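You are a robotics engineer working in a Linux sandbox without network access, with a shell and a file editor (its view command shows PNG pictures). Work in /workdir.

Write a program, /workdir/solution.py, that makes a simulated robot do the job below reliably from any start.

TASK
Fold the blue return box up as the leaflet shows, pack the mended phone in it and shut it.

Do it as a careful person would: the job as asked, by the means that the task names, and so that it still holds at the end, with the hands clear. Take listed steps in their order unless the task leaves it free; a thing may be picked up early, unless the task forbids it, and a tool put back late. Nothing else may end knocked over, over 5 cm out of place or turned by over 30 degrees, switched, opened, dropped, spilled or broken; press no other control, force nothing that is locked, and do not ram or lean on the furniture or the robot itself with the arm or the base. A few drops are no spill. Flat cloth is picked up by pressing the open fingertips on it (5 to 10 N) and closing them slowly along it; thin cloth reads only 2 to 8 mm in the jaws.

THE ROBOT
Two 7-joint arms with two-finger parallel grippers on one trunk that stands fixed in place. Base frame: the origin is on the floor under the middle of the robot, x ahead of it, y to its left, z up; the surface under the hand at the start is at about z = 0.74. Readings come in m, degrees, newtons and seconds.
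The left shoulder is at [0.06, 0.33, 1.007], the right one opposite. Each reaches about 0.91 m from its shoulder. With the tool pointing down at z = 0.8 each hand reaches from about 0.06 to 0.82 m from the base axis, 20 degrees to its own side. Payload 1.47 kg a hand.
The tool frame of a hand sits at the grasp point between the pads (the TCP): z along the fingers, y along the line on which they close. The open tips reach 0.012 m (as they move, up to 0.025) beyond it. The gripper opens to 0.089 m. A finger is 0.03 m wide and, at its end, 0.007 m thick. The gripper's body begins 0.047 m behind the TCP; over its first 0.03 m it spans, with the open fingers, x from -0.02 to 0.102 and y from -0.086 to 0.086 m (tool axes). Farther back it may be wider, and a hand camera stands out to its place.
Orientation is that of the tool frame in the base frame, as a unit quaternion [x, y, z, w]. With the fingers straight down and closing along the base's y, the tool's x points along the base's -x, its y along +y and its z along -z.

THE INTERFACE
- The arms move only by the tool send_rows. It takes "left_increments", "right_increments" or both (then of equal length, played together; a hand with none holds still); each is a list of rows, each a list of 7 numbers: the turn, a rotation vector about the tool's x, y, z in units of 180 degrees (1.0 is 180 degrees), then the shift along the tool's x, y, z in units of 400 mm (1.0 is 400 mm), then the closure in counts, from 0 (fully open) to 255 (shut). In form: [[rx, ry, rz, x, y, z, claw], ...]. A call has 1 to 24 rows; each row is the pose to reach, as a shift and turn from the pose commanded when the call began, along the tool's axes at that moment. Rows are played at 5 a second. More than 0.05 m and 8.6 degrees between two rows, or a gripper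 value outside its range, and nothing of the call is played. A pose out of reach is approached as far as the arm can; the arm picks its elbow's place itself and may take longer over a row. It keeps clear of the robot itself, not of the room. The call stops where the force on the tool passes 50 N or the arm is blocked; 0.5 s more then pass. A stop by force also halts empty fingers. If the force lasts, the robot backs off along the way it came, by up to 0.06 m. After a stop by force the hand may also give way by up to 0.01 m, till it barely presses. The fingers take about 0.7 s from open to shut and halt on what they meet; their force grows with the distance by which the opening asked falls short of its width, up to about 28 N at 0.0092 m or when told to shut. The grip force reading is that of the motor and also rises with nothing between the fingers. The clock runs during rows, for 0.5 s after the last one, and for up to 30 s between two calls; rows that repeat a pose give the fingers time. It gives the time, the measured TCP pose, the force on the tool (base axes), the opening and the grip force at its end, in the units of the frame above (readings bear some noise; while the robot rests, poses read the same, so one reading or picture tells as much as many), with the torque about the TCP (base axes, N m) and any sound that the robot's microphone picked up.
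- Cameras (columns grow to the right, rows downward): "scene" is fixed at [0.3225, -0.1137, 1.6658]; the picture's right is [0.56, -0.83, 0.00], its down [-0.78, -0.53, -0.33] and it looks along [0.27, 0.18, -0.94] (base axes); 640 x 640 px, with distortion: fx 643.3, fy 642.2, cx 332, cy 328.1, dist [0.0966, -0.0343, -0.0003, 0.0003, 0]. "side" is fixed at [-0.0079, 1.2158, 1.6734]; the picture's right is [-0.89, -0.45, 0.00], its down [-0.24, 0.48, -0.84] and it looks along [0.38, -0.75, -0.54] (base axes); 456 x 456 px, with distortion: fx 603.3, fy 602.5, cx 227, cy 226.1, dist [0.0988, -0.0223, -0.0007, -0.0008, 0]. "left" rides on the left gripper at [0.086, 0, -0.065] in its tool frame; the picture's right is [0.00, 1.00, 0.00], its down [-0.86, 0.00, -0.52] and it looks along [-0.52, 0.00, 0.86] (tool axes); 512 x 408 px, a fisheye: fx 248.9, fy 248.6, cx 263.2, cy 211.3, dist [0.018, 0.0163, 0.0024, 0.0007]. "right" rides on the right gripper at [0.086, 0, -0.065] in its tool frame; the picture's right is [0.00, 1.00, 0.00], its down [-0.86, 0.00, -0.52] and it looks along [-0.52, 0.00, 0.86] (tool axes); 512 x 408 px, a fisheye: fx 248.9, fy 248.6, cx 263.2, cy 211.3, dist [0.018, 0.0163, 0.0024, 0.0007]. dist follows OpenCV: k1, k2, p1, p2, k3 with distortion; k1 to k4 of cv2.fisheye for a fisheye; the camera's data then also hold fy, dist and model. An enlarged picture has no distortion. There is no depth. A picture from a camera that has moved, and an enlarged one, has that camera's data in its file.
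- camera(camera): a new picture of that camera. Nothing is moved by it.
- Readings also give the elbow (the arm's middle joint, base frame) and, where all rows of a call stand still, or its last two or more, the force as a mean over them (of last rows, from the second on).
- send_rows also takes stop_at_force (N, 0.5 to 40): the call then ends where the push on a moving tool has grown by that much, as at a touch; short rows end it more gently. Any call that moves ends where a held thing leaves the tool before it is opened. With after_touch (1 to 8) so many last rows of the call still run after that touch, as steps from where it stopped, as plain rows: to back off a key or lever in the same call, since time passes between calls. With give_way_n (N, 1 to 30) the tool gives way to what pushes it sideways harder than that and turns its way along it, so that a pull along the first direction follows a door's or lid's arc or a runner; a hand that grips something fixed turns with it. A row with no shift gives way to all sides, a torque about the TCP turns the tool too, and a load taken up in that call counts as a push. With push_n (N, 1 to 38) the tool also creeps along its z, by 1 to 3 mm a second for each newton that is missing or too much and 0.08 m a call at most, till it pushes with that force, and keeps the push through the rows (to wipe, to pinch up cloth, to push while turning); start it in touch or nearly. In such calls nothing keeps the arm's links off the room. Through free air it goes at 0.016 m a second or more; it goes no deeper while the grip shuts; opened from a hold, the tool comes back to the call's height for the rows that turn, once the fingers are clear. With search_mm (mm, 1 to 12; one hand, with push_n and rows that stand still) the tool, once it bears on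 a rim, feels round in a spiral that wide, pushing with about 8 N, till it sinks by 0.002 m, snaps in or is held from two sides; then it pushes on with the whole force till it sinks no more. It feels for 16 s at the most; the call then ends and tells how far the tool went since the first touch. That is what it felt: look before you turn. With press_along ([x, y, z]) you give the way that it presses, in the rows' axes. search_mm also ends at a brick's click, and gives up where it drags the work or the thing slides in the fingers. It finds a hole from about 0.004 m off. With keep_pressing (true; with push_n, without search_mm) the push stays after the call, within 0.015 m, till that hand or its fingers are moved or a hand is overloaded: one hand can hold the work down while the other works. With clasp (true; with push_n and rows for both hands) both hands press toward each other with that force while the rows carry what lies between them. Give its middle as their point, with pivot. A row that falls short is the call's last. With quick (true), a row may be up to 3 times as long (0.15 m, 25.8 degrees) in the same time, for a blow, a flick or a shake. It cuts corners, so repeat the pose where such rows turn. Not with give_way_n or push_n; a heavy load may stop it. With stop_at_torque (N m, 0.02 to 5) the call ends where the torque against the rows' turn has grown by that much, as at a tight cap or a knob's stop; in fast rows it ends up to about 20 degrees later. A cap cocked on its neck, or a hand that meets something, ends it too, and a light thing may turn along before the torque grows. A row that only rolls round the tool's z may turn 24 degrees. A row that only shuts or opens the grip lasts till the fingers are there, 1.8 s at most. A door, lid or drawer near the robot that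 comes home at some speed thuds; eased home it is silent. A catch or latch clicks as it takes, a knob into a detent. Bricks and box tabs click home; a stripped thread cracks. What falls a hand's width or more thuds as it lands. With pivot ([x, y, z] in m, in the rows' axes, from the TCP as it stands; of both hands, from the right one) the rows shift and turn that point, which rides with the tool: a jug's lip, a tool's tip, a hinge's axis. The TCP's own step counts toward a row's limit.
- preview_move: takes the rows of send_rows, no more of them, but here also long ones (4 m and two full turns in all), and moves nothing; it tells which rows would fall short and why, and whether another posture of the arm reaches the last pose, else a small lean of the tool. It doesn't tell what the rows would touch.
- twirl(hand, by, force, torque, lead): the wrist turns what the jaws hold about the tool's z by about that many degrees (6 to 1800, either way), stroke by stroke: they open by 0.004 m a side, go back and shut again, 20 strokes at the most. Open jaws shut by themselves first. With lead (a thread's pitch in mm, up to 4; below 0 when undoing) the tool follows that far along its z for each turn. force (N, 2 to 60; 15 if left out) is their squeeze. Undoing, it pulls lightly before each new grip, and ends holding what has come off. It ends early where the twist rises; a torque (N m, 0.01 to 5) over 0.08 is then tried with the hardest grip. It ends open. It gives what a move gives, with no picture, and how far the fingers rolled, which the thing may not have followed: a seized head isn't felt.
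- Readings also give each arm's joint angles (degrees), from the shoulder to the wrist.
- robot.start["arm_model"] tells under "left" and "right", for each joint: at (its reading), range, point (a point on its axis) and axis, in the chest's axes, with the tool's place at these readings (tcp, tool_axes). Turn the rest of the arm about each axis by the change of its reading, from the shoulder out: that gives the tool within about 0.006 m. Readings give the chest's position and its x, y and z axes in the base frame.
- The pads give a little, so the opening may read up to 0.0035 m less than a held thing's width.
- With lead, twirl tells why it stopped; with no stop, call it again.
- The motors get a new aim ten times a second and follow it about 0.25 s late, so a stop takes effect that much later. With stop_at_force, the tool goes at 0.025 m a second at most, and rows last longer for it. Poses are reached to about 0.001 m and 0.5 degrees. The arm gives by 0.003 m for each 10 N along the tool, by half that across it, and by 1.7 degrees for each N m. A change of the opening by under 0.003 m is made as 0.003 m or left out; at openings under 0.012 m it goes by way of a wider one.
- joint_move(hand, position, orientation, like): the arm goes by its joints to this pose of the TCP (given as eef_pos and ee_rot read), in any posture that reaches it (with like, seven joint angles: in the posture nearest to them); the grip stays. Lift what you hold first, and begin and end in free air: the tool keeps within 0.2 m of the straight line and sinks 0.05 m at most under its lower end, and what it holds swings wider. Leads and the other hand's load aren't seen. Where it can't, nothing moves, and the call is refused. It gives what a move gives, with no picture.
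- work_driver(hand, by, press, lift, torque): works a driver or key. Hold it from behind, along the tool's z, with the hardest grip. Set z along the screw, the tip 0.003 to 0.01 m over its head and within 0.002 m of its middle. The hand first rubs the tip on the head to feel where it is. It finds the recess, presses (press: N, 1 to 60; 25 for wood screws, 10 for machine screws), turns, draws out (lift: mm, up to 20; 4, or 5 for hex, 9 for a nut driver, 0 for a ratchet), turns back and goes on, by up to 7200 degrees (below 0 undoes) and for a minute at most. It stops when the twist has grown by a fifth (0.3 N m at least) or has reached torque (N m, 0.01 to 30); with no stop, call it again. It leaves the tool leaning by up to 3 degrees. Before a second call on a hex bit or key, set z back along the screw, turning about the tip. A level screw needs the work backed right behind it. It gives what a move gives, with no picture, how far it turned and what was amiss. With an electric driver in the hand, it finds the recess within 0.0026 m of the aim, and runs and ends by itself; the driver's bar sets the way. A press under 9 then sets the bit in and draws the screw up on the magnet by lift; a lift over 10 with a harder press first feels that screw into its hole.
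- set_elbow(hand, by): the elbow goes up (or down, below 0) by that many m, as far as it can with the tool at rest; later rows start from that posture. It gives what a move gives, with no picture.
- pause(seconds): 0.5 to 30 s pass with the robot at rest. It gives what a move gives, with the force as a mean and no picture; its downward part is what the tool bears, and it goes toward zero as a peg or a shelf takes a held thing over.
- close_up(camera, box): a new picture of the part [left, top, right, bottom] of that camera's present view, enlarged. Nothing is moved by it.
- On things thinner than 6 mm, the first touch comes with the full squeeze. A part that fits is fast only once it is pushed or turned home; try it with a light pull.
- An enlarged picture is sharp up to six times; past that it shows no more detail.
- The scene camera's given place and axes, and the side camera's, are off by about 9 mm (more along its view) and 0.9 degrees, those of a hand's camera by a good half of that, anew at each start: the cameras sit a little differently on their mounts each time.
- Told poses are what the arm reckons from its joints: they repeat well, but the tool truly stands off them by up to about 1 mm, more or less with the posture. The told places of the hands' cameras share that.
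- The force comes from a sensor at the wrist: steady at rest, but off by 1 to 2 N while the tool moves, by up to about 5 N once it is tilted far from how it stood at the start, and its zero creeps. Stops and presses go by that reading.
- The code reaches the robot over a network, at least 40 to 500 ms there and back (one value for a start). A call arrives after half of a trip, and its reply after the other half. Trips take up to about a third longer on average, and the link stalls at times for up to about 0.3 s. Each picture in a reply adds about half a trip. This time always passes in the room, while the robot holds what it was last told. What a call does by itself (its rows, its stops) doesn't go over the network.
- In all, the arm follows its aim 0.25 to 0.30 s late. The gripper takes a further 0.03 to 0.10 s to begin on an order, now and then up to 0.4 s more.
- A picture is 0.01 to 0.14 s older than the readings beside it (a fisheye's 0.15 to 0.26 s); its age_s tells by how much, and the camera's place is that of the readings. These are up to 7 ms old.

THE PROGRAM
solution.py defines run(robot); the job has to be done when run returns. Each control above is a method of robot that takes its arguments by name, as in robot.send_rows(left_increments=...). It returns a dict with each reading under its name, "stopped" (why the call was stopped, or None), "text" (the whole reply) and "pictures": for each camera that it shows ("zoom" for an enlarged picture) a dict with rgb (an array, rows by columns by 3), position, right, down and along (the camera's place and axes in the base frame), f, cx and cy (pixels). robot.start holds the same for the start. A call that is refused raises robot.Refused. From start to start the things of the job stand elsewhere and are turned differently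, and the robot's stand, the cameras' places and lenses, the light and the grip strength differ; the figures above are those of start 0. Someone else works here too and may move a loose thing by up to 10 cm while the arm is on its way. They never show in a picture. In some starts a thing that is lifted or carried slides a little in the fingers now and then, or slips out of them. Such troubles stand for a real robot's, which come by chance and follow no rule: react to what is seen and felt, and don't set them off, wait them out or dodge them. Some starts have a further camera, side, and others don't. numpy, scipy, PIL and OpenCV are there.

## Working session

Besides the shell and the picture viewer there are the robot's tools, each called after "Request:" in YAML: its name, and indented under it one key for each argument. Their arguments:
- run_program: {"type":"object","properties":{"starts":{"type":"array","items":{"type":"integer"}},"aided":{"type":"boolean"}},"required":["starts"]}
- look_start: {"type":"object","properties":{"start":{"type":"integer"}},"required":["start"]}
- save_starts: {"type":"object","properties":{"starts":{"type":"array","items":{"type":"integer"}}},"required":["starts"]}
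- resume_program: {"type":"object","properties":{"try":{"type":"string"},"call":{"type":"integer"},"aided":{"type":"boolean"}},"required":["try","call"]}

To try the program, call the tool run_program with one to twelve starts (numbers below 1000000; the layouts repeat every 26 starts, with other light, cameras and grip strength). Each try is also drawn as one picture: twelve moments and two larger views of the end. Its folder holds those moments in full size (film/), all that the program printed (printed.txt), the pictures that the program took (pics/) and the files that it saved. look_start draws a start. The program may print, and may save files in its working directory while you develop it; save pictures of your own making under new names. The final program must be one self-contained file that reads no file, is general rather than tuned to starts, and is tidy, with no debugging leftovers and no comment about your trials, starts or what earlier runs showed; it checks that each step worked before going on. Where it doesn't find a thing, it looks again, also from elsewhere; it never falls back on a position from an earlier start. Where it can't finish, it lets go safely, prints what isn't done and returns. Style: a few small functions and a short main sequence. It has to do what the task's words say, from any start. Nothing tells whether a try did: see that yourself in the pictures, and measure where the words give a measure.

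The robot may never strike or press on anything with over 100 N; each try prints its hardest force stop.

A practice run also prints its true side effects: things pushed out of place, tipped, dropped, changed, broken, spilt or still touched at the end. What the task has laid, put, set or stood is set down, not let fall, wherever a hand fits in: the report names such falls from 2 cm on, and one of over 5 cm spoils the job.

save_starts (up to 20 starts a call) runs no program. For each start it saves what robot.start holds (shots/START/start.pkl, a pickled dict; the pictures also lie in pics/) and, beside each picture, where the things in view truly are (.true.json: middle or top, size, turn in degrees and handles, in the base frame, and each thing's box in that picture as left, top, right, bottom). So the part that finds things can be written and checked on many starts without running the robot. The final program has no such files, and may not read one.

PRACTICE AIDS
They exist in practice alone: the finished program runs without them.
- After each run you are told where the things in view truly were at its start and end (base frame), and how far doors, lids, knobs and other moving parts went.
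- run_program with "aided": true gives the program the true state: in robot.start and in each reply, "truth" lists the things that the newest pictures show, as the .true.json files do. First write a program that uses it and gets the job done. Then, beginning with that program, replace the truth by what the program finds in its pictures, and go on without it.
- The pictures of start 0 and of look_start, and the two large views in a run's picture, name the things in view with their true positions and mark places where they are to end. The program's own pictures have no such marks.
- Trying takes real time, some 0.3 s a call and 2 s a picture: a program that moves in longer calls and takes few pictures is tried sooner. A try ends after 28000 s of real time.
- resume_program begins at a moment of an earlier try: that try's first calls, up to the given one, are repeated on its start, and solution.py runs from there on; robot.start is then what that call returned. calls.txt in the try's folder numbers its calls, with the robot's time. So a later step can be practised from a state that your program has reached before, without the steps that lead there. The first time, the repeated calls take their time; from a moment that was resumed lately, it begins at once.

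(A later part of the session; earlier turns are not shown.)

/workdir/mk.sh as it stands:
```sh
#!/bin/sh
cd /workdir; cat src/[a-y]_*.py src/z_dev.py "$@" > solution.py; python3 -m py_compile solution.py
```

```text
truly, at the end (base frame, m): blue return box middle [0.468, -0.003, 0.741], turned 0.0 degrees; mended phone middle [0.474, -0.001, 0.751], turned 91.0 degrees; blue return box inside top [0.468, 0.001, 0.743], turned 0.0 degrees; blue return box front wall middle [0.469, -0.06, 0.765], turned to 89.3 degrees (shut 90.0, open 0.0); blue return box tuck flap middle [0.469, -0.057, 0.764], turned to 88.2 degrees (shut 90.0, open 0.0); blue return box back wall middle [0.468, 0.053, 0.766], turned to 91.2 degrees (shut 90.0, open 0.0); blue return box lid middle [0.468, -0.003, 0.787], turned to 91.2 degrees (shut 90.0, open 0.0); blue return box left front ear middle [0.373, -0.036, 0.765], turned to 89.5 degrees (shut 90.0, open 0.0); blue return box left wall top middle [0.373, -0.003, 0.79], turned to 82.0 degrees (shut 90.0, open 0.0); blue return box left back ear middle [0.373, 0.028, 0.764], turned to 89.5 degrees (shut 90.0, open 0.0); blue return box right front ear middle [0.564, -0.035, 0.765], turned to 89.5 degrees (shut 90.0, open 0.0); blue return box right back ear middle [0.563, 0.029, 0.764], turned to 89.5 degrees (shut 90.0, open 0.0); blue return box right wall top middle [0.564, -0.003, 0.789], turned to 90.8 degrees (shut 90.0, open 0.0); blue return box left lid wing middle [0.381, -0.004, 0.77], turned to 88.7 degrees (shut 90.0, open 0.0); blue return box left inner wall middle [0.377, -0.003, 0.767], turned to 97.1 degrees (shut 90.0, open 0.0); blue return box left outer wall middle [0.37, -0.003, 0.766], turned to 89.5 degrees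 (shut 90.0, open 0.0)
truly, parts that move: blue return box right front ear turns from 90 (shut) to 0 (open) degrees: -0 at the start, -27.9 to 147 on the way, 89.5 at the end; blue return box right outer wall turns from 90 (shut) to 0 (open) degrees: 0 at the start, 0 to 90.6 on the way, 89.4 at the end; blue return box right wall top turns from 90 (shut) to 0 (open) degrees: 0 at the start, 0 to 100.3 on the way, 90.8 at the end; blue return box right inner wall turns from 90 (shut) to 0 (open) degrees: 0 at the start, 0 to 109.9 on the way, 88.3 at the end; blue return box front wall turns from 90 (shut) to 0 (open) degrees: 0 at the start, 0 to 146.7 on the way, 89.3 at the end; blue return box right back ear turns from 90 (shut) to 0 (open) degrees: 0 at the start, -4.2 to 146.9 on the way, 89.5 at the end; blue return box back wall turns from 90 (shut) to 0 (open) degrees: -0 at the start, -0 to 136.5 on the way, 91.2 at the end; blue return box left lid wing turns from 90 (shut) to 0 (open) degrees: 0 at the start, 0 to 143.4 on the way, 88.7 at the end
The box is folded and shut, with the phone in it.

start 1036: the program ran to its end; ended at 157 s after 142 calls; force stops 0; side effects: none; picture: runs/098_start1036/film.png
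truly, at the start (base frame, m): blue return box middle [0.564, 0.123, 0.741], turned 18.0 degrees; mended phone middle [0.773, -0.12, 0.748], turned 179.0 degrees; blue return box inside top [0.563, 0.127, 0.743], turned 18.0 degrees; blue return box left lid wing middle [0.415, 0.244, 0.741], turned to 0.0 degrees (shut 90.0, open 0.0); blue return box left back ear middle [0.426, 0.161, 0.741], turned to 0.0 degrees (shut 90.0, open 0.0); blue return box lid middle [0.515, 0.275, 0.741], turned to -0.0 degrees (shut 90.0, open 0.0); blue return box back wall middle [0.539, 0.2, 0.741], turned to -0.0 degrees (shut 90.0, open 0.0); blue return box left front ear middle [0.476, 0.011, 0.741], turned to -0.0 degrees (shut 90.0, open 0.0); blue return box left outer wall middle [0.448, 0.085, 0.741], turned to -0.0 degrees (shut 90.0, open 0.0); blue return box left wall top middle [0.422, 0.077, 0.741], turned to -0.0 degrees (shut 90.0, open 0.0); blue return box left inner wall middle [0.397, 0.068, 0.741], turned to -0.0 degrees (shut 90.0, open 0.0); blue return box tuck flap middle [0.491, 0.346, 0.741], turned to -0.0 degrees (shut 90.0, open 0.0); blue return box front wall middle [0.59, 0.047, 0.741], turned to 0.0 degrees (shut 90.0, open 0.0); blue return box right lid wing middle [0.613, 0.309, 0.741], turned to 0.0 degrees (shut 90.0, open 0.0); blue return box right back ear middle [0.653, 0.236, 0.741], turned to 0.0 degrees (shut 90.0, open 0.0); blue return box right outer wall middle [0.681, 0.162, 0.741], turned to -0.0 degrees (shut 90.0, open 0.0)
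truly, at the end (base frame, m): blue return box middle [0.564, 0.123, 0.741], turned 18.0 degrees; mended phone middle [0.78, -0.034, 0.748], turned 177.0 degrees; blue return box inside top [0.563, 0.127, 0.743], turned 18.0 degrees; blue return box left lid wing middle [0.415, 0.244, 0.741], turned to 0.0 degrees (shut 90.0, open 0.0); blue return box left back ear middle [0.426, 0.161, 0.741], turned to 0.0 degrees (shut 90.0, open 0.0); blue return box lid middle [0.515, 0.275, 0.741], turned to -0.0 degrees (shut 90.0, open 0.0); blue return box back wall middle [0.539, 0.2, 0.741], turned to -0.0 degrees (shut 90.0, open 0.0); blue return box tuck flap middle [0.491, 0.346, 0.741], turned to -0.0 degrees (shut 90.0, open 0.0); blue return box left outer wall middle [0.448, 0.085, 0.741], turned to -0.0 degrees (shut 90.0, open 0.0); blue return box left wall top middle [0.422, 0.077, 0.741], turned to -0.0 degrees (shut 90.0, open 0.0); blue return box left inner wall middle [0.397, 0.068, 0.741], turned to -0.0 degrees (shut 90.0, open 0.0); blue return box right lid wing middle [0.613, 0.309, 0.741], turned to 0.0 degrees (shut 90.0, open 0.0); blue return box right back ear middle [0.653, 0.236, 0.741], turned to 0.0 degrees (shut 90.0, open 0.0); blue return box left front ear middle [0.476, 0.011, 0.741], turned to -0.0 degrees (shut 90.0, open 0.0); blue return box front wall middle [0.59, 0.047, 0.741], turned to 0.0 degrees (shut 90.0, open 0.0); blue return box right outer wall middle [0.681, 0.162, 0.741], turned to -0.0 degrees (shut 90.0, open 0.0)
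truly, parts that move: blue return box left lid wing turns from 90 (shut) to 0 (open) degrees: 0 at the start, 0 to 0 on the way, 0 at the end; blue return box left back ear turns from 90 (shut) to 0 (open) degrees: 0 at the start, 0 to 0 on the way, 0 at the end; blue return box lid turns from 90 (shut) to 0 (open) degrees: -0 at the start, -0 to -0 on the way, -0 at the end; blue return box back wall turns from 90 (shut) to 0 (open) degrees: -0 at the start, -0 to -0 on the way, -0 at the end; blue return box left front ear turns from 90 (shut) to 0 (open) degrees: -0 at the start, -0 to -0 on the way, -0 at the end; blue return box left outer wall turns from 90 (shut) to 0 (open) degrees: -0 at the start, -0 to -0 on the way, -0 at the end; blue return box left wall top turns from 90 (shut) to 0 (open) degrees: -0 at the start, -0 to -0 on the way, -0 at the end; blue return box left inner wall turns from 90 (shut) to 0 (open) degrees: -0 at the start, -0 to -0 on the way, -0 at the end
Not done: moving the phone out of the way (the phone is not in the fingers) and all that comes after it

start 1015: the program ran to its end; ended at 786 s after 471 calls; force stops 0; side effects: none; picture: runs/098_start1015/film.png
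truly, at the start (base frame, m): blue return box middle [0.574, 0.024, 0.741], turned -54.0 degrees; mended phone middle [0.725, -0.212, 0.748], turned -66.0 degrees; blue return box inside top [0.577, 0.026, 0.743], turned -54.0 degrees; blue return box left inner wall middle [0.47, 0.167, 0.741], turned to 0.0 degrees (shut 90.0, open 0.0); blue return box left wall top middle [0.486, 0.145, 0.741], turned to 0.0 degrees (shut 90.0, open 0.0); blue return box left outer wall middle [0.502, 0.123, 0.741], turned to 0.0 degrees (shut 90.0, open 0.0); blue return box left front ear middle [0.44, 0.074, 0.741], turned to -0.0 degrees (shut 90.0, open 0.0); blue return box right front ear middle [0.58, -0.119, 0.741], turned to -0.0 degrees (shut 90.0, open 0.0); blue return box front wall middle [0.509, -0.023, 0.741], turned to 0.0 degrees (shut 90.0, open 0.0); blue return box left back ear middle [0.568, 0.167, 0.741], turned to 0.0 degrees (shut 90.0, open 0.0); blue return box right outer wall middle [0.646, -0.075, 0.741], turned to 0.0 degrees (shut 90.0, open 0.0); blue return box left lid wing middle [0.643, 0.203, 0.741], turned to 0.0 degrees (shut 90.0, open 0.0); blue return box right wall top middle [0.662, -0.097, 0.741], turned to 0.0 degrees (shut 90.0, open 0.0); blue return box back wall middle [0.639, 0.072, 0.741], turned to -0.0 degrees (shut 90.0, open 0.0); blue return box right inner wall middle [0.678, -0.119, 0.741], turned to 0.0 degrees (shut 90.0, open 0.0); blue return box lid middle [0.703, 0.118, 0.741], turned to -0.0 degrees (shut 90.0, open 0.0)
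truly, at the end (base frame, m): blue return box middle [0.537, 0.079, 0.741], turned 91.0 degrees; mended phone middle [0.55, -0.296, 0.748], turned -90.0 degrees; blue return box inside top [0.533, 0.079, 0.743], turned 91.0 degrees; blue return box right lid wing middle [0.459, 0.182, 0.843], turned to 0.1 degrees (shut 90.0, open 0.0); blue return box tuck flap middle [0.436, 0.077, 0.912], turned to -0.3 degrees (shut 90.0, open 0.0); blue return box lid middle [0.462, 0.078, 0.841], turned to -19.7 degrees (shut 90.0, open 0.0); blue return box right inner wall middle [0.534, 0.185, 0.795], turned to 63.4 degrees (shut 90.0, open 0.0); blue return box right wall top middle [0.534, 0.207, 0.782], turned to 42.5 degrees (shut 90.0, open 0.0); blue return box right back ear middle [0.503, 0.175, 0.764], turned to 86.7 degrees (shut 90.0, open 0.0); blue return box right outer wall middle [0.534, 0.193, 0.76], turned to 51.0 degrees (shut 90.0, open 0.0); blue return box left lid wing middle [0.463, -0.027, 0.843], turned to -0.7 degrees (shut 90.0, open 0.0); blue return box right front ear middle [0.566, 0.176, 0.764], turned to 87.4 degrees (shut 90.0, open 0.0); blue return box back wall middle [0.48, 0.078, 0.766], turned to 90.0 degrees (shut 90.0, open 0.0); blue return box left wall top middle [0.539, -0.016, 0.79], turned to 82.8 degrees (shut 90.0, open 0.0); blue return box front wall middle [0.593, 0.08, 0.765], turned to 90.9 degrees (shut 90.0, open 0.0); blue return box left back ear middle [0.507, -0.017, 0.764], turned to 89.5 degrees (shut 90.0, open 0.0)
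truly, parts that move: blue return box left inner wall turns from 90 (shut) to 0 (open) degrees: 0 at the start, 0 to 110.3 on the way, 96.3 at the end; blue return box left wall top turns from 90 (shut) to 0 (open) degrees: 0 at the start, 0 to 97.8 on the way, 82.8 at the end; blue return box left outer wall turns from 90 (shut) to 0 (open) degrees: 0 at the start, -0.1 to 90.6 on the way, 89.5 at the end; blue return box left front ear turns from 90 (shut) to 0 (open) degrees: -0 at the start, -27.3 to 144.9 on the way, 89.5 at the end; blue return box right front ear turns from 90 (shut) to 0 (open) degrees: -0 at the start, -27.3 to 144.5 on the way, 87.4 at the end; blue return box front wall turns from 90 (shut) to 0 (open) degrees: 0 at the start, 0 to 145.9 on the way, 90.9 at the end; blue return box left back ear turns from 90 (shut) to 0 (open) degrees: 0 at the start, -3.4 to 147.9 on the way, 89.5 at the end; blue return box right outer wall turns from 90 (shut) to 0 (open) degrees: 0 at the start, 0 to 90.8 on the way, 51 at the end
Not done: locking a side wall (it did not hold) and all that comes after it

start 1017: the program ran to its end; ended at 838 s after 486 calls; force stops 0; side effects: none; picture: runs/098_start1017/film.png
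truly, at the start (base frame, m): blue return box middle [0.583, 0.0, 0.741], turned -69.0 degrees; mended phone middle [0.668, -0.271, 0.748], turned 66.0 degrees; blue return box inside top [0.587, 0.002, 0.743], turned -69.0 degrees; blue return box right front ear middle [0.553, -0.14, 0.741], turned to -0.0 degrees (shut 90.0, open 0.0); blue return box right inner wall middle [0.647, -0.164, 0.741], turned to 0.0 degrees (shut 90.0, open 0.0); blue return box right wall top middle [0.638, -0.139, 0.741], turned to 0.0 degrees (shut 90.0, open 0.0); blue return box right outer wall middle [0.628, -0.114, 0.741], turned to -0.0 degrees (shut 90.0, open 0.0); blue return box front wall middle [0.508, -0.029, 0.741], turned to 0.0 degrees (shut 90.0, open 0.0); blue return box left inner wall middle [0.519, 0.165, 0.741], turned to 0.0 degrees (shut 90.0, open 0.0); blue return box left front ear middle [0.466, 0.083, 0.741], turned to -0.0 degrees (shut 90.0, open 0.0); blue return box left wall top middle [0.529, 0.14, 0.741], turned to 0.0 degrees (shut 90.0, open 0.0); blue return box left outer wall middle [0.539, 0.115, 0.741], turned to -0.0 degrees (shut 90.0, open 0.0); blue return box right back ear middle [0.7, -0.082, 0.741], turned to 0.0 degrees (shut 90.0, open 0.0); blue return box left back ear middle [0.614, 0.14, 0.741], turned to 0.0 degrees (shut 90.0, open 0.0); blue return box back wall middle [0.658, 0.03, 0.741], turned to -0.0 degrees (shut 90.0, open 0.0); blue return box left lid wing middle [0.695, 0.156, 0.741], turned to 0.0 degrees (shut 90.0, open 0.0)
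truly, at the end (base frame, m): blue return box middle [0.545, 0.004, 0.741], turned -1.0 degrees; mended phone middle [0.551, 0.0, 0.751], turned 89.0 degrees; blue return box inside top [0.545, 0.008, 0.743], turned -1.0 degrees; blue return box back wall middle [0.545, 0.06, 0.766], turned to 91.2 degrees (shut 90.0, open 0.0); blue return box left back ear middle [0.45, 0.036, 0.764], turned to 89.5 degrees (shut 90.0, open 0.0); blue return box front wall middle [0.544, -0.053, 0.765], turned to 89.3 degrees (shut 90.0, open 0.0); blue return box left wall top middle [0.45, 0.005, 0.79], turned to 83.9 degrees (shut 90.0, open 0.0); blue return box left front ear middle [0.449, -0.028, 0.765], turned to 89.5 degrees (shut 90.0, open 0.0); blue return box tuck flap middle [0.544, -0.05, 0.764], turned to 88.2 degrees (shut 90.0, open 0.0); blue return box left lid wing middle [0.457, 0.004, 0.77], turned to 88.6 degrees (shut 90.0, open 0.0); blue return box left inner wall middle [0.453, 0.005, 0.767], turned to 95.2 degrees (shut 90.0, open 0.0); blue return box lid middle [0.545, 0.004, 0.787], turned to 91.2 degrees (shut 90.0, open 0.0); blue return box left outer wall middle [0.446, 0.005, 0.766], turned to 89.4 degrees (shut 90.0, open 0.0); blue return box right back ear middle [0.64, 0.034, 0.764], turned to 89.5 degrees (shut 90.0, open 0.0); blue return box right wall top middle [0.64, 0.002, 0.789], turned to 91.1 degrees (shut 90.0, open 0.0); blue return box right lid wing middle [0.632, 0.002, 0.77], turned to 88.6 degrees (shut 90.0, open 0.0)
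truly, parts that move: blue return box right front ear turns from 90 (shut) to 0 (open) degrees: -0 at the start, -27.9 to 145.5 on the way, 89.5 at the end; blue return box right inner wall turns from 90 (shut) to 0 (open) degrees: 0 at the start, 0 to 109.6 on the way, 88.1 at the end; blue return box right wall top turns from 90 (shut) to 0 (open) degrees: 0 at the start, 0 to 99.2 on the way, 91.1 at the end; blue return box right outer wall turns from 90 (shut) to 0 (open) degrees: -0 at the start, -0 to 90.6 on the way, 89.4 at the end; blue return box front wall turns from 90 (shut) to 0 (open) degrees: 0 at the start, 0 to 146.5 on the way, 89.3 at the end; blue return box left inner wall turns from 90 (shut) to 0 (open) degrees: 0 at the start, 0 to 99.1 on the way, 95.2 at the end; blue return box left front ear turns from 90 (shut) to 0 (open) degrees: -0 at the start, -27.9 to 143.6 on the way, 89.5 at the end; blue return box left wall top turns from 90 (shut) to 0 (open) degrees: 0 at the start, 0 to 98.3 on the way, 83.9 at the end
The box is folded and shut, with the phone in it.

start 1018: the program ran to its end; ended at 837 s after 526 calls; force stops 0; side effects: none; picture: runs/098_start1018/film.png
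truly, at the start (base frame, m): blue return box middle [0.599, 0.082, 0.741], turned 142.0 degrees; mended phone middle [0.625, -0.248, 0.748], turned 25.0 degrees; blue return box inside top [0.597, 0.079, 0.743], turned 142.0 degrees; blue return box tuck flap middle [0.456, -0.104, 0.741], turned to -0.0 degrees (shut 90.0, open 0.0); blue return box left lid wing middle [0.583, -0.109, 0.741], turned to 0.0 degrees (shut 90.0, open 0.0); blue return box lid middle [0.502, -0.044, 0.741], turned to -0.0 degrees (shut 90.0, open 0.0); blue return box right inner wall middle [0.459, 0.19, 0.741], turned to 0.0 degrees (shut 90.0, open 0.0); blue return box right wall top middle [0.48, 0.174, 0.741], turned to 0.0 degrees (shut 90.0, open 0.0); blue return box right outer wall middle [0.502, 0.157, 0.741], turned to 0.0 degrees (shut 90.0, open 0.0); blue return box right front ear middle [0.553, 0.218, 0.741], turned to -0.0 degrees (shut 90.0, open 0.0); blue return box left back ear middle [0.645, -0.053, 0.741], turned to 0.0 degrees (shut 90.0, open 0.0); blue return box right back ear middle [0.456, 0.092, 0.741], turned to 0.0 degrees (shut 90.0, open 0.0); blue return box back wall middle [0.55, 0.018, 0.741], turned to -0.0 degrees (shut 90.0, open 0.0); blue return box right lid wing middle [0.418, 0.018, 0.741], turned to 0.0 degrees (shut 90.0, open 0.0); blue return box front wall middle [0.648, 0.146, 0.741], turned to 0.0 degrees (shut 90.0, open 0.0); blue return box left outer wall middle [0.696, 0.008, 0.741], turned to 0.0 degrees (shut 90.0, open 0.0)
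truly, at the end (base frame, m): blue return box middle [0.505, 0.006, 0.741], turned 0.0 degrees; mended phone middle [0.51, 0.008, 0.751], turned 91.0 degrees; blue return box inside top [0.505, 0.01, 0.743], turned 0.0 degrees; blue return box back wall middle [0.505, 0.062, 0.766], turned to 91.2 degrees (shut 90.0, open 0.0); blue return box front wall middle [0.505, -0.051, 0.765], turned to 89.3 degrees (shut 90.0, open 0.0); blue return box tuck flap middle [0.505, -0.048, 0.764], turned to 88.2 degrees (shut 90.0, open 0.0); blue return box left back ear middle [0.41, 0.037, 0.764], turned to 89.5 degrees (shut 90.0, open 0.0); blue return box left wall top middle [0.41, 0.006, 0.79], turned to 89.6 degrees (shut 90.0, open 0.0); blue return box lid middle [0.505, 0.006, 0.787], turned to 91.2 degrees (shut 90.0, open 0.0); blue return box left front ear middle [0.41, -0.026, 0.765], turned to 89.5 degrees (shut 90.0, open 0.0); blue return box left lid wing middle [0.417, 0.005, 0.77], turned to 88.6 degrees (shut 90.0, open 0.0); blue return box left inner wall middle [0.413, 0.006, 0.766], turned to 89.5 degrees (shut 90.0, open 0.0); blue return box left outer wall middle [0.406, 0.006, 0.766], turned to 89.4 degrees (shut 90.0, open 0.0); blue return box right back ear middle [0.6, 0.037, 0.764], turned to 89.5 degrees (shut 90.0, open 0.0); blue return box right wall top middle [0.6, 0.006, 0.789], turned to 92.6 degrees (shut 90.0, open 0.0); blue return box right front ear middle [0.6, -0.027, 0.765], turned to 89.5 degrees (shut 90.0, open 0.0)
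truly, parts that move: blue return box tuck flap turns from 90 (shut) to 0 (open) degrees: -0 at the start, -1.4 to 110.7 on the way, 88.2 at the end; blue return box left lid wing turns from 90 (shut) to 0 (open) degrees: 0 at the start, 0 to 148 on the way, 88.6 at the end; blue return box lid turns from 90 (shut) to 0 (open) degrees: -0 at the start, -65.9 to 91.2 on the way, 91.2 at the end; blue return box right inner wall turns from 90 (shut) to 0 (open) degrees: 0 at the start, 0 to 109.6 on the way, 86.5 at the end; blue return box right wall top turns from 90 (shut) to 0 (open) degrees: 0 at the start, 0 to 98.6 on the way, 92.6 at the end; blue return box right outer wall turns from 90 (shut) to 0 (open) degrees: 0 at the start, 0 to 90.5 on the way, 89.4 at the end; blue return box right front ear turns from 90 (shut) to 0 (open) degrees: -0 at the start, -40.1 to 141.9 on the way, 89.5 at the end; blue return box left back ear turns from 90 (shut) to 0 (open) degrees: 0 at the start, -4.5 to 146.8 on the way, 89.5 at the end
The box is folded and shut, with the phone in it.

start 1020: the program ran to its end; ended at 836 s after 523 calls; force stops 0; side effects: none; picture: runs/098_start1020/film.png
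truly, at the start (base frame, m): blue return box middle [0.458, 0.104, 0.741], turned -96.0 degrees; mended phone middle [0.56, -0.242, 0.748], turned 41.0 degrees; blue return box inside top [0.462, 0.104, 0.743], turned -96.0 degrees; blue return box left wall top middle [0.473, 0.253, 0.741], turned to 0.0 degrees (shut 90.0, open 0.0); blue return box left outer wall middle [0.47, 0.226, 0.741], turned to 0.0 degrees (shut 90.0, open 0.0); blue return box left inner wall middle [0.475, 0.28, 0.741], turned to 0.0 degrees (shut 90.0, open 0.0); blue return box left front ear middle [0.391, 0.231, 0.741], turned to -0.0 degrees (shut 90.0, open 0.0); blue return box left back ear middle [0.548, 0.215, 0.741], turned to 0.0 degrees (shut 90.0, open 0.0); blue return box front wall middle [0.378, 0.112, 0.741], turned to 0.0 degrees (shut 90.0, open 0.0); blue return box right inner wall middle [0.44, -0.072, 0.741], turned to 0.0 degrees (shut 90.0, open 0.0); blue return box back wall middle [0.538, 0.096, 0.741], turned to -0.0 degrees (shut 90.0, open 0.0); blue return box right wall top middle [0.443, -0.045, 0.741], turned to 0.0 degrees (shut 90.0, open 0.0); blue return box left lid wing middle [0.629, 0.192, 0.741], turned to 0.0 degrees (shut 90.0, open 0.0); blue return box right outer wall middle [0.445, -0.018, 0.741], turned to 0.0 degrees (shut 90.0, open 0.0); blue return box right back ear middle [0.525, -0.022, 0.741], turned to 0.0 degrees (shut 90.0, open 0.0); blue return box right front ear middle [0.367, -0.007, 0.741], turned to -0.0 degrees (shut 90.0, open 0.0)
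truly, at the end (base frame, m): blue return box middle [0.505, 0.008, 0.741], turned 0.0 degrees; mended phone middle [0.511, 0.008, 0.751], turned 90.0 degrees; blue return box inside top [0.505, 0.012, 0.743], turned 0.0 degrees; blue return box back wall middle [0.505, 0.064, 0.766], turned to 91.2 degrees (shut 90.0, open 0.0); blue return box front wall middle [0.505, -0.048, 0.765], turned to 89.3 degrees (shut 90.0, open 0.0); blue return box tuck flap middle [0.505, -0.045, 0.765], turned to 88.5 degrees (shut 90.0, open 0.0); blue return box left back ear middle [0.41, 0.04, 0.764], turned to 89.5 degrees (shut 90.0, open 0.0); blue return box left wall top middle [0.41, 0.009, 0.79], turned to 86.8 degrees (shut 90.0, open 0.0); blue return box lid middle [0.505, 0.009, 0.787], turned to 91.0 degrees (shut 90.0, open 0.0); blue return box left front ear middle [0.41, -0.023, 0.765], turned to 89.5 degrees (shut 90.0, open 0.0); blue return box left lid wing middle [0.418, 0.008, 0.77], turned to 88.6 degrees (shut 90.0, open 0.0); blue return box left inner wall middle [0.414, 0.009, 0.766], turned to 92.3 degrees (shut 90.0, open 0.0); blue return box left outer wall middle [0.407, 0.009, 0.766], turned to 89.4 degrees (shut 90.0, open 0.0); blue return box right back ear middle [0.6, 0.04, 0.764], turned to 89.5 degrees (shut 90.0, open 0.0); blue return box right wall top middle [0.6, 0.008, 0.789], turned to 91.9 degrees (shut 90.0, open 0.0); blue return box right front ear middle [0.6, -0.024, 0.765], turned to 89.5 degrees (shut 90.0, open 0.0)
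truly, parts that move: blue return box left wall top turns from 90 (shut) to 0 (open) degrees: 0 at the start, 0 to 100.4 on the way, 86.8 at the end; blue return box left outer wall turns from 90 (shut) to 0 (open) degrees: 0 at the start, 0 to 90.6 on the way, 89.4 at the end; blue return box left inner wall turns from 90 (shut) to 0 (open) degrees: 0 at the start, 0 to 109.3 on the way, 92.3 at the end; blue return box left front ear turns from 90 (shut) to 0 (open) degrees: -0 at the start, -45.5 to 144.1 on the way, 89.5 at the end; blue return box left back ear turns from 90 (shut) to 0 (open) degrees: 0 at the start, -7.2 to 142.4 on the way, 89.5 at the end; blue return box front wall turns from 90 (shut) to 0 (open) degrees: 0 at the start, 0 to 150.7 on the way, 89.3 at the end; blue return box right inner wall turns from 90 (shut) to 0 (open) degrees: 0 at the start, 0 to 110 on the way, 87.2 at the end; blue return box back wall turns from 90 (shut) to 0 (open) degrees: -0 at the start, -0.1 to 138 on the way, 91.2 at the end
The box is folded and shut, with the phone in it.

start 1023: the program ran to its end; ended at 843 s after 474 calls; force stops 0; side effects: none; picture: runs/098_start1023/film.png
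truly, at the start (base frame, m): blue return box middle [0.54, 0.083, 0.741], turned 2.0 degrees; mended phone middle [0.6, -0.204, 0.748], turned -166.0 degrees; blue return box inside top [0.54, 0.087, 0.743], turned 2.0 degrees; blue return box lid middle [0.534, 0.243, 0.741], turned to -0.0 degrees (shut 90.0, open 0.0); blue return box left lid wing middle [0.429, 0.24, 0.741], turned to 0.0 degrees (shut 90.0, open 0.0); blue return box back wall middle [0.537, 0.164, 0.741], turned to -0.0 degrees (shut 90.0, open 0.0); blue return box tuck flap middle [0.531, 0.318, 0.741], turned to -0.0 degrees (shut 90.0, open 0.0); blue return box left back ear middle [0.417, 0.158, 0.741], turned to 0.0 degrees (shut 90.0, open 0.0); blue return box right lid wing middle [0.638, 0.249, 0.741], turned to 0.0 degrees (shut 90.0, open 0.0); blue return box left outer wall middle [0.418, 0.078, 0.741], turned to 0.0 degrees (shut 90.0, open 0.0); blue return box right back ear middle [0.656, 0.167, 0.741], turned to 0.0 degrees (shut 90.0, open 0.0); blue return box left wall top middle [0.39, 0.077, 0.741], turned to 0.0 degrees (shut 90.0, open 0.0); blue return box left inner wall middle [0.363, 0.076, 0.741], turned to 0.0 degrees (shut 90.0, open 0.0); blue return box right outer wall middle [0.662, 0.088, 0.741], turned to 0.0 degrees (shut 90.0, open 0.0); blue return box front wall middle [0.543, 0.003, 0.741], turned to 0.0 degrees (shut 90.0, open 0.0); blue return box left front ear middle [0.424, -0.001, 0.741], turned to -0.0 degrees (shut 90.0, open 0.0)
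truly, at the end (base frame, m): blue return box middle [0.502, 0.002, 0.741], turned 0.0 degrees; mended phone middle [0.509, 0.003, 0.751], turned -90.0 degrees; blue return box inside top [0.502, 0.006, 0.743], turned 0.0 degrees; blue return box back wall middle [0.503, 0.058, 0.766], turned to 91.2 degrees (shut 90.0, open 0.0); blue return box front wall middle [0.502, -0.054, 0.765], turned to 89.3 degrees (shut 90.0, open 0.0); blue return box tuck flap middle [0.502, -0.051, 0.764], turned to 88.2 degrees (shut 90.0, open 0.0); blue return box left back ear middle [0.407, 0.034, 0.764], turned to 89.5 degrees (shut 90.0, open 0.0); blue return box left front ear middle [0.407, -0.03, 0.765], turned to 89.5 degrees (shut 90.0, open 0.0); blue return box left wall top middle [0.407, 0.003, 0.79], turned to 88.2 degrees (shut 90.0, open 0.0); blue return box lid middle [0.502, 0.003, 0.787], turned to 91.2 degrees (shut 90.0, open 0.0); blue return box left lid wing middle [0.415, 0.002, 0.77], turned to 88.6 degrees (shut 90.0, open 0.0); blue return box left inner wall middle [0.411, 0.003, 0.766], turned to 91.0 degrees (shut 90.0, open 0.0); blue return box left outer wall middle [0.404, 0.003, 0.766], turned to 89.4 degrees (shut 90.0, open 0.0); blue return box right back ear middle [0.598, 0.034, 0.764], turned to 89.5 degrees (shut 90.0, open 0.0); blue return box right front ear middle [0.597, -0.03, 0.765], turned to 89.5 degrees (shut 90.0, open 0.0); blue return box right wall top middle [0.598, 0.002, 0.789], turned to 92.5 degrees (shut 90.0, open 0.0)
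truly, parts that move: blue return box lid turns from 90 (shut) to 0 (open) degrees: -0 at the start, -65.7 to 91.2 on the way, 91.2 at the end; blue return box left lid wing turns from 90 (shut) to 0 (open) degrees: 0 at the start, 0 to 140.2 on the way, 88.6 at the end; blue return box back wall turns from 90 (shut) to 0 (open) degrees: -0 at the start, -0 to 137.8 on the way, 91.2 at the end; blue return box tuck flap turns from 90 (shut) to 0 (open) degrees: -0 at the start, -1.2 to 111.1 on the way, 88.2 at the end; blue return box left back ear turns from 90 (shut) to 0 (open) degrees: 0 at the start, -6.7 to 144 on the way, 89.5 at the end; blue return box right lid wing turns from 90 (shut) to 0 (open) degrees: 0 at the start, 0 to 147.2 on the way, 88.6 at the end; blue return box left outer wall turns from 90 (shut) to 0 (open) degrees: 0 at the start, 0 to 90.9 on the way, 89.4 at the end; blue return box right back ear turns from 90 (shut) to 0 (open) degrees: 0 at the start, -6.7 to 141.7 on the way, 89.5 at the end
The box is folded and shut, with the phone in it.

start 1029: the program ran to its end; ended at 997 s after 495 calls; force stops 0; side effects: none; picture: runs/098_start1029/film.png
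truly, at the start (base frame, m): blue return box middle [0.684, 0.02, 0.741], turned 62.0 degrees; mended phone middle [0.673, -0.272, 0.748], turned 119.0 degrees; blue return box inside top [0.68, 0.022, 0.743], turned 62.0 degrees; blue return box tuck flap middle [0.477, 0.13, 0.741], turned to -0.0 degrees (shut 90.0, open 0.0); blue return box lid middle [0.543, 0.095, 0.741], turned to -0.0 degrees (shut 90.0, open 0.0); blue return box right lid wing middle [0.59, 0.187, 0.741], turned to 0.0 degrees (shut 90.0, open 0.0); blue return box left lid wing middle [0.492, 0.003, 0.741], turned to 0.0 degrees (shut 90.0, open 0.0); blue return box left inner wall middle [0.601, -0.136, 0.741], turned to 0.0 degrees (shut 90.0, open 0.0); blue return box left wall top middle [0.613, -0.113, 0.741], turned to 0.0 degrees (shut 90.0, open 0.0); blue return box back wall middle [0.612, 0.058, 0.741], turned to -0.0 degrees (shut 90.0, open 0.0); blue return box left back ear middle [0.558, -0.048, 0.741], turned to 0.0 degrees (shut 90.0, open 0.0); blue return box left outer wall middle [0.626, -0.088, 0.741], turned to 0.0 degrees (shut 90.0, open 0.0); blue return box right back ear middle [0.67, 0.162, 0.741], turned to 0.0 degrees (shut 90.0, open 0.0); blue return box left front ear middle [0.698, -0.123, 0.741], turned to -0.0 degrees (shut 90.0, open 0.0); blue return box right outer wall middle [0.741, 0.128, 0.741], turned to -0.0 degrees (shut 90.0, open 0.0); blue return box right wall top middle [0.754, 0.152, 0.741], turned to 0.0 degrees (shut 90.0, open 0.0)
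truly, at the end (base frame, m): blue return box middle [0.564, 0.005, 0.741], turned 0.0 degrees; mended phone middle [0.568, 0.01, 0.751], turned 91.0 degrees; blue return box inside top [0.564, 0.009, 0.743], turned 0.0 degrees; blue return box left back ear middle [0.469, 0.036, 0.764], turned to 89.5 degrees (shut 90.0, open 0.0); blue return box left wall top middle [0.469, 0.004, 0.79], turned to 83.3 degrees (shut 90.0, open 0.0); blue return box back wall middle [0.564, 0.061, 0.766], turned to 91.1 degrees (shut 90.0, open 0.0); blue return box left front ear middle [0.469, -0.028, 0.765], turned to 89.5 degrees (shut 90.0, open 0.0); blue return box front wall middle [0.564, -0.052, 0.765], turned to 89.3 degrees (shut 90.0, open 0.0); blue return box tuck flap middle [0.564, -0.049, 0.765], turned to 88.4 degrees (shut 90.0, open 0.0); blue return box left lid wing middle [0.476, 0.004, 0.77], turned to 88.6 degrees (shut 90.0, open 0.0); blue return box left inner wall middle [0.472, 0.005, 0.767], turned to 95.8 degrees (shut 90.0, open 0.0); blue return box left outer wall middle [0.465, 0.004, 0.766], turned to 89.4 degrees (shut 90.0, open 0.0); blue return box lid middle [0.564, 0.006, 0.787], turned to 91.1 degrees (shut 90.0, open 0.0); blue return box right back ear middle [0.659, 0.037, 0.764], turned to 89.5 degrees (shut 90.0, open 0.0); blue return box right wall top middle [0.659, 0.006, 0.79], turned to 81.6 degrees (shut 90.0, open 0.0); blue return box right front ear middle [0.659, -0.027, 0.765], turned to 89.5 degrees (shut 90.0, open 0.0)
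truly, parts that move: blue return box tuck flap turns from 90 (shut) to 0 (open) degrees: -0 at the start, -0.8 to 110.8 on the way, 88.4 at the end; blue return box lid turns from 90 (shut) to 0 (open) degrees: -0 at the start, -64.3 to 91.1 on the way, 91.1 at the end; blue return box right lid wing turns from 90 (shut) to 0 (open) degrees: 0 at the start, 0 to 148.1 on the way, 88.6 at the end; blue return box left lid wing turns from 90 (shut) to 0 (open) degrees: 0 at the start, 0 to 143.4 on the way, 88.6 at the end; blue return box left inner wall turns from 90 (shut) to 0 (open) degrees: 0 at the start, 0 to 99.4 on the way, 95.8 at the end; blue return box left wall top turns from 90 (shut) to 0 (open) degrees: 0 at the start, 0 to 98.8 on the way, 83.3 at the end; blue return box back wall turns from 90 (shut) to 0 (open) degrees: -0 at the start, -0.1 to 135.6 on the way, 91.1 at the end; blue return box left back ear turns from 90 (shut) to 0 (open) degrees: 0 at the start, -2.4 to 146.9 on the way, 89.5 at the end
The box is folded and shut, with the phone in it.
```

```bash
cd /workdir && ./mk.sh
```

```text
(no output)
```

Request:
run_program:
  starts: [1019,1036,1015]
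  aided: true

```text
start 1019: the program ran to its end; ended at 876 s after 493 calls; force stops 0; side effects: none; picture: runs/099_start1019/film.png
truly, at the start (base frame, m): blue return box middle [0.392, -0.018, 0.741], turned -40.0 degrees; mended phone middle [0.392, -0.277, 0.748], turned -53.0 degrees; blue return box inside top [0.395, -0.015, 0.743], turned -40.0 degrees; blue return box back wall middle [0.444, 0.043, 0.741], turned to -0.0 degrees (shut 90.0, open 0.0); blue return box lid middle [0.495, 0.103, 0.741], turned to -0.0 degrees (shut 90.0, open 0.0); blue return box right back ear middle [0.534, -0.036, 0.741], turned to 0.0 degrees (shut 90.0, open 0.0); blue return box right lid wing middle [0.576, 0.037, 0.741], turned to 0.0 degrees (shut 90.0, open 0.0); blue return box right front ear middle [0.432, -0.156, 0.741], turned to -0.0 degrees (shut 90.0, open 0.0); blue return box left back ear middle [0.352, 0.119, 0.741], turned to 0.0 degrees (shut 90.0, open 0.0); blue return box left lid wing middle [0.417, 0.172, 0.741], turned to 0.0 degrees (shut 90.0, open 0.0); blue return box front wall middle [0.34, -0.08, 0.741], turned to 0.0 degrees (shut 90.0, open 0.0); blue return box tuck flap middle [0.544, 0.16, 0.741], turned to -0.0 degrees (shut 90.0, open 0.0); blue return box right outer wall middle [0.485, -0.098, 0.741], turned to 0.0 degrees (shut 90.0, open 0.0); blue return box left outer wall middle [0.299, 0.061, 0.741], turned to -0.0 degrees (shut 90.0, open 0.0); blue return box right wall top middle [0.506, -0.116, 0.741], turned to 0.0 degrees (shut 90.0, open 0.0); blue return box left wall top middle [0.278, 0.079, 0.741], turned to 0.0 degrees (shut 90.0, open 0.0)
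truly, at the end (base frame, m): blue return box middle [0.434, 0.006, 0.741], turned 1.0 degrees; mended phone middle [0.438, 0.007, 0.751], turned -88.0 degrees; blue return box inside top [0.434, 0.01, 0.743], turned 1.0 degrees; blue return box back wall middle [0.433, 0.062, 0.766], turned to 91.1 degrees (shut 90.0, open 0.0); blue return box front wall middle [0.435, -0.051, 0.765], turned to 89.4 degrees (shut 90.0, open 0.0); blue return box tuck flap middle [0.435, -0.048, 0.764], turned to 88.2 degrees (shut 90.0, open 0.0); blue return box lid middle [0.434, 0.007, 0.787], turned to 91.2 degrees (shut 90.0, open 0.0); blue return box right back ear middle [0.528, 0.04, 0.764], turned to 89.5 degrees (shut 90.0, open 0.0); blue return box right wall top middle [0.529, 0.008, 0.79], turned to 82.1 degrees (shut 90.0, open 0.0); blue return box right front ear middle [0.53, -0.024, 0.765], turned to 89.5 degrees (shut 90.0, open 0.0); blue return box left back ear middle [0.338, 0.035, 0.764], turned to 89.5 degrees (shut 90.0, open 0.0); blue return box right lid wing middle [0.521, 0.007, 0.77], turned to 88.7 degrees (shut 90.0, open 0.0); blue return box left wall top middle [0.339, 0.004, 0.79], turned to 87.5 degrees (shut 90.0, open 0.0); blue return box right inner wall middle [0.525, 0.008, 0.767], turned to 97.0 degrees (shut 90.0, open 0.0); blue return box left front ear middle [0.339, -0.028, 0.765], turned to 89.5 degrees (shut 90.0, open 0.0); blue return box right outer wall middle [0.532, 0.008, 0.766], turned to 89.5 degrees (shut 90.0, open 0.0)
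truly, parts that move: blue return box back wall turns from 90 (shut) to 0 (open) degrees: -0 at the start, -0 to 137.8 on the way, 91.1 at the end; blue return box lid turns from 90 (shut) to 0 (open) degrees: -0 at the start, -65.7 to 91.2 on the way, 91.2 at the end; blue return box right back ear turns from 90 (shut) to 0 (open) degrees: 0 at the start, -6.7 to 146.8 on the way, 89.5 at the end; blue return box right lid wing turns from 90 (shut) to 0 (open) degrees: 0 at the start, 0 to 149.3 on the way, 88.7 at the end; blue return box right front ear turns from 90 (shut) to 0 (open) degrees: -0 at the start, -26 to 146.1 on the way, 89.5 at the end; blue return box left back ear turns from 90 (shut) to 0 (open) degrees: 0 at the start, -6.7 to 146.3 on the way, 89.5 at the end; blue return box left lid wing turns from 90 (shut) to 0 (open) degrees: 0 at the start, 0 to 147.1 on the way, 88.6 at the end; blue return box front wall turns from 90 (shut) to 0 (open) degrees: 0 at the start, 0 to 145.4 on the way, 89.4 at the end
The box is folded and shut, with the phone in it.

start 1036: the program ran to its end; ended at 753 s after 467 calls; force stops 0; side effects: none; picture: runs/099_start1036/film.png
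truly, at the start (base frame, m): blue return box middle [0.564, 0.123, 0.741], turned 18.0 degrees; mended phone middle [0.773, -0.12, 0.748], turned 179.0 degrees; blue return box inside top [0.563, 0.127, 0.743], turned 18.0 degrees; blue return box left lid wing middle [0.415, 0.244, 0.741], turned to 0.0 degrees (shut 90.0, open 0.0); blue return box left back ear middle [0.426, 0.161, 0.741], turned to 0.0 degrees (shut 90.0, open 0.0); blue return box lid middle [0.515, 0.275, 0.741], turned to -0.0 degrees (shut 90.0, open 0.0); blue return box back wall middle [0.539, 0.2, 0.741], turned to -0.0 degrees (shut 90.0, open 0.0); blue return box left front ear middle [0.476, 0.011, 0.741], turned to -0.0 degrees (shut 90.0, open 0.0); blue return box left outer wall middle [0.448, 0.085, 0.741], turned to -0.0 degrees (shut 90.0, open 0.0); blue return box left wall top middle [0.422, 0.077, 0.741], turned to -0.0 degrees (shut 90.0, open 0.0); blue return box left inner wall middle [0.397, 0.068, 0.741], turned to -0.0 degrees (shut 90.0, open 0.0); blue return box tuck flap middle [0.491, 0.346, 0.741], turned to -0.0 degrees (shut 90.0, open 0.0); blue return box front wall middle [0.59, 0.047, 0.741], turned to 0.0 degrees (shut 90.0, open 0.0); blue return box right lid wing middle [0.613, 0.309, 0.741], turned to 0.0 degrees (shut 90.0, open 0.0); blue return box right back ear middle [0.653, 0.236, 0.741], turned to 0.0 degrees (shut 90.0, open 0.0); blue return box right outer wall middle [0.681, 0.162, 0.741], turned to -0.0 degrees (shut 90.0, open 0.0)
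truly, at the end (base frame, m): blue return box middle [0.502, 0.005, 0.741], turned 0.0 degrees; mended phone middle [0.506, 0.01, 0.751], turned 90.0 degrees; blue return box inside top [0.502, 0.009, 0.743], turned 0.0 degrees; blue return box back wall middle [0.502, 0.061, 0.766], turned to 91.3 degrees (shut 90.0, open 0.0); blue return box front wall middle [0.503, -0.052, 0.765], turned to 89.2 degrees (shut 90.0, open 0.0); blue return box tuck flap middle [0.503, -0.049, 0.764], turned to 88.4 degrees (shut 90.0, open 0.0); blue return box left back ear middle [0.407, 0.036, 0.764], turned to 89.5 degrees (shut 90.0, open 0.0); blue return box left wall top middle [0.407, 0.005, 0.79], turned to 86.4 degrees (shut 90.0, open 0.0); blue return box left front ear middle [0.407, -0.028, 0.765], turned to 89.5 degrees (shut 90.0, open 0.0); blue return box lid middle [0.502, 0.006, 0.787], turned to 91.1 degrees (shut 90.0, open 0.0); blue return box left lid wing middle [0.415, 0.004, 0.77], turned to 88.6 degrees (shut 90.0, open 0.0); blue return box left inner wall middle [0.411, 0.005, 0.766], turned to 92.7 degrees (shut 90.0, open 0.0); blue return box left outer wall middle [0.404, 0.005, 0.766], turned to 89.4 degrees (shut 90.0, open 0.0); blue return box right back ear middle [0.597, 0.037, 0.764], turned to 89.5 degrees (shut 90.0, open 0.0); blue return box right wall top middle [0.597, 0.006, 0.79], turned to 82.0 degrees (shut 90.0, open 0.0); blue return box right front ear middle [0.598, -0.027, 0.765], turned to 89.5 degrees (shut 90.0, open 0.0)
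truly, parts that move: blue return box left lid wing turns from 90 (shut) to 0 (open) degrees: 0 at the start, 0 to 145.7 on the way, 88.6 at the end; blue return box left back ear turns from 90 (shut) to 0 (open) degrees: 0 at the start, -3.7 to 148.9 on the way, 89.5 at the end; blue return box lid turns from 90 (shut) to 0 (open) degrees: -0 at the start, -65.9 to 91.1 on the way, 91.1 at the end; blue return box back wall turns from 90 (shut) to 0 (open) degrees: -0 at the start, -0.1 to 136.3 on the way, 91.3 at the end; blue return box left front ear turns from 90 (shut) to 0 (open) degrees: -0 at the start, -27.9 to 141.7 on the way, 89.5 at the end; blue return box left outer wall turns from 90 (shut) to 0 (open) degrees: -0 at the start, -0.2 to 90.8 on the way, 89.4 at the end; blue return box left wall top turns from 90 (shut) to 0 (open) degrees: -0 at the start, -0 to 99 on the way, 86.4 at the end; blue return box left inner wall turns from 90 (shut) to 0 (open) degrees: -0 at the start, -0 to 109 on the way, 92.7 at the end
The box is folded and shut, with the phone in it.

start 1015: the program ran to its end; ended at 833 s after 513 calls; force stops 0; side effects: none; picture: runs/099_start1015/film.png
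truly, at the start (base frame, m): blue return box middle [0.574, 0.024, 0.741], turned -54.0 degrees; mended phone middle [0.725, -0.212, 0.748], turned -66.0 degrees; blue return box inside top [0.577, 0.026, 0.743], turned -54.0 degrees; blue return box left inner wall middle [0.47, 0.167, 0.741], turned to 0.0 degrees (shut 90.0, open 0.0); blue return box left wall top middle [0.486, 0.145, 0.741], turned to 0.0 degrees (shut 90.0, open 0.0); blue return box left outer wall middle [0.502, 0.123, 0.741], turned to 0.0 degrees (shut 90.0, open 0.0); blue return box left front ear middle [0.44, 0.074, 0.741], turned to -0.0 degrees (shut 90.0, open 0.0); blue return box right front ear middle [0.58, -0.119, 0.741], turned to -0.0 degrees (shut 90.0, open 0.0); blue return box front wall middle [0.509, -0.023, 0.741], turned to 0.0 degrees (shut 90.0, open 0.0); blue return box left back ear middle [0.568, 0.167, 0.741], turned to 0.0 degrees (shut 90.0, open 0.0); blue return box right outer wall middle [0.646, -0.075, 0.741], turned to 0.0 degrees (shut 90.0, open 0.0); blue return box left lid wing middle [0.643, 0.203, 0.741], turned to 0.0 degrees (shut 90.0, open 0.0); blue return box right wall top middle [0.662, -0.097, 0.741], turned to 0.0 degrees (shut 90.0, open 0.0); blue return box back wall middle [0.639, 0.072, 0.741], turned to -0.0 degrees (shut 90.0, open 0.0); blue return box right inner wall middle [0.678, -0.119, 0.741], turned to 0.0 degrees (shut 90.0, open 0.0); blue return box lid middle [0.703, 0.118, 0.741], turned to -0.0 degrees (shut 90.0, open 0.0)
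truly, at the end (base frame, m): blue return box middle [0.53, 0.008, 0.741], turned -1.0 degrees; mended phone middle [0.531, 0.012, 0.751], turned -90.0 degrees; blue return box inside top [0.53, 0.012, 0.743], turned -1.0 degrees; blue return box back wall middle [0.531, 0.064, 0.766], turned to 91.1 degrees (shut 90.0, open 0.0); blue return box left back ear middle [0.435, 0.041, 0.764], turned to 89.5 degrees (shut 90.0, open 0.0); blue return box left wall top middle [0.434, 0.009, 0.79], turned to 82.5 degrees (shut 90.0, open 0.0); blue return box front wall middle [0.528, -0.049, 0.765], turned to 89.4 degrees (shut 90.0, open 0.0); blue return box tuck flap middle [0.529, -0.046, 0.764], turned to 88.1 degrees (shut 90.0, open 0.0); blue return box left front ear middle [0.434, -0.023, 0.765], turned to 89.5 degrees (shut 90.0, open 0.0); blue return box lid middle [0.53, 0.008, 0.787], turned to 91.3 degrees (shut 90.0, open 0.0); blue return box left lid wing middle [0.442, 0.009, 0.77], turned to 88.7 degrees (shut 90.0, open 0.0); blue return box left inner wall middle [0.438, 0.009, 0.767], turned to 96.5 degrees (shut 90.0, open 0.0); blue return box left outer wall middle [0.431, 0.01, 0.766], turned to 89.4 degrees (shut 90.0, open 0.0); blue return box right back ear middle [0.625, 0.038, 0.764], turned to 89.5 degrees (shut 90.0, open 0.0); blue return box right wall top middle [0.625, 0.006, 0.79], turned to 80.8 degrees (shut 90.0, open 0.0); blue return box right front ear middle [0.624, -0.026, 0.765], turned to 89.5 degrees (shut 90.0, open 0.0)
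truly, parts that move: blue return box left inner wall turns from 90 (shut) to 0 (open) degrees: 0 at the start, 0 to 108.5 on the way, 96.5 at the end; blue return box left wall top turns from 90 (shut) to 0 (open) degrees: 0 at the start, 0 to 100 on the way, 82.5 at the end; blue return box left outer wall turns from 90 (shut) to 0 (open) degrees: 0 at the start, -0.3 to 90.6 on the way, 89.4 at the end; blue return box left front ear turns from 90 (shut) to 0 (open) degrees: -0 at the start, -49.7 to 145.4 on the way, 89.5 at the end; blue return box right front ear turns from 90 (shut) to 0 (open) degrees: -0 at the start, -49.7 to 147.1 on the way, 89.5 at the end; blue return box front wall turns from 90 (shut) to 0 (open) degrees: 0 at the start, 0 to 151.9 on the way, 89.4 at the end; blue return box left back ear turns from 90 (shut) to 0 (open) degrees: 0 at the start, -2.1 to 147.1 on the way, 89.5 at the end; blue return box right outer wall turns from 90 (shut) to 0 (open) degrees: 0 at the start, 0 to 90.6 on the way, 89.5 at the end
The box is folded and shut, with the phone in it.
```

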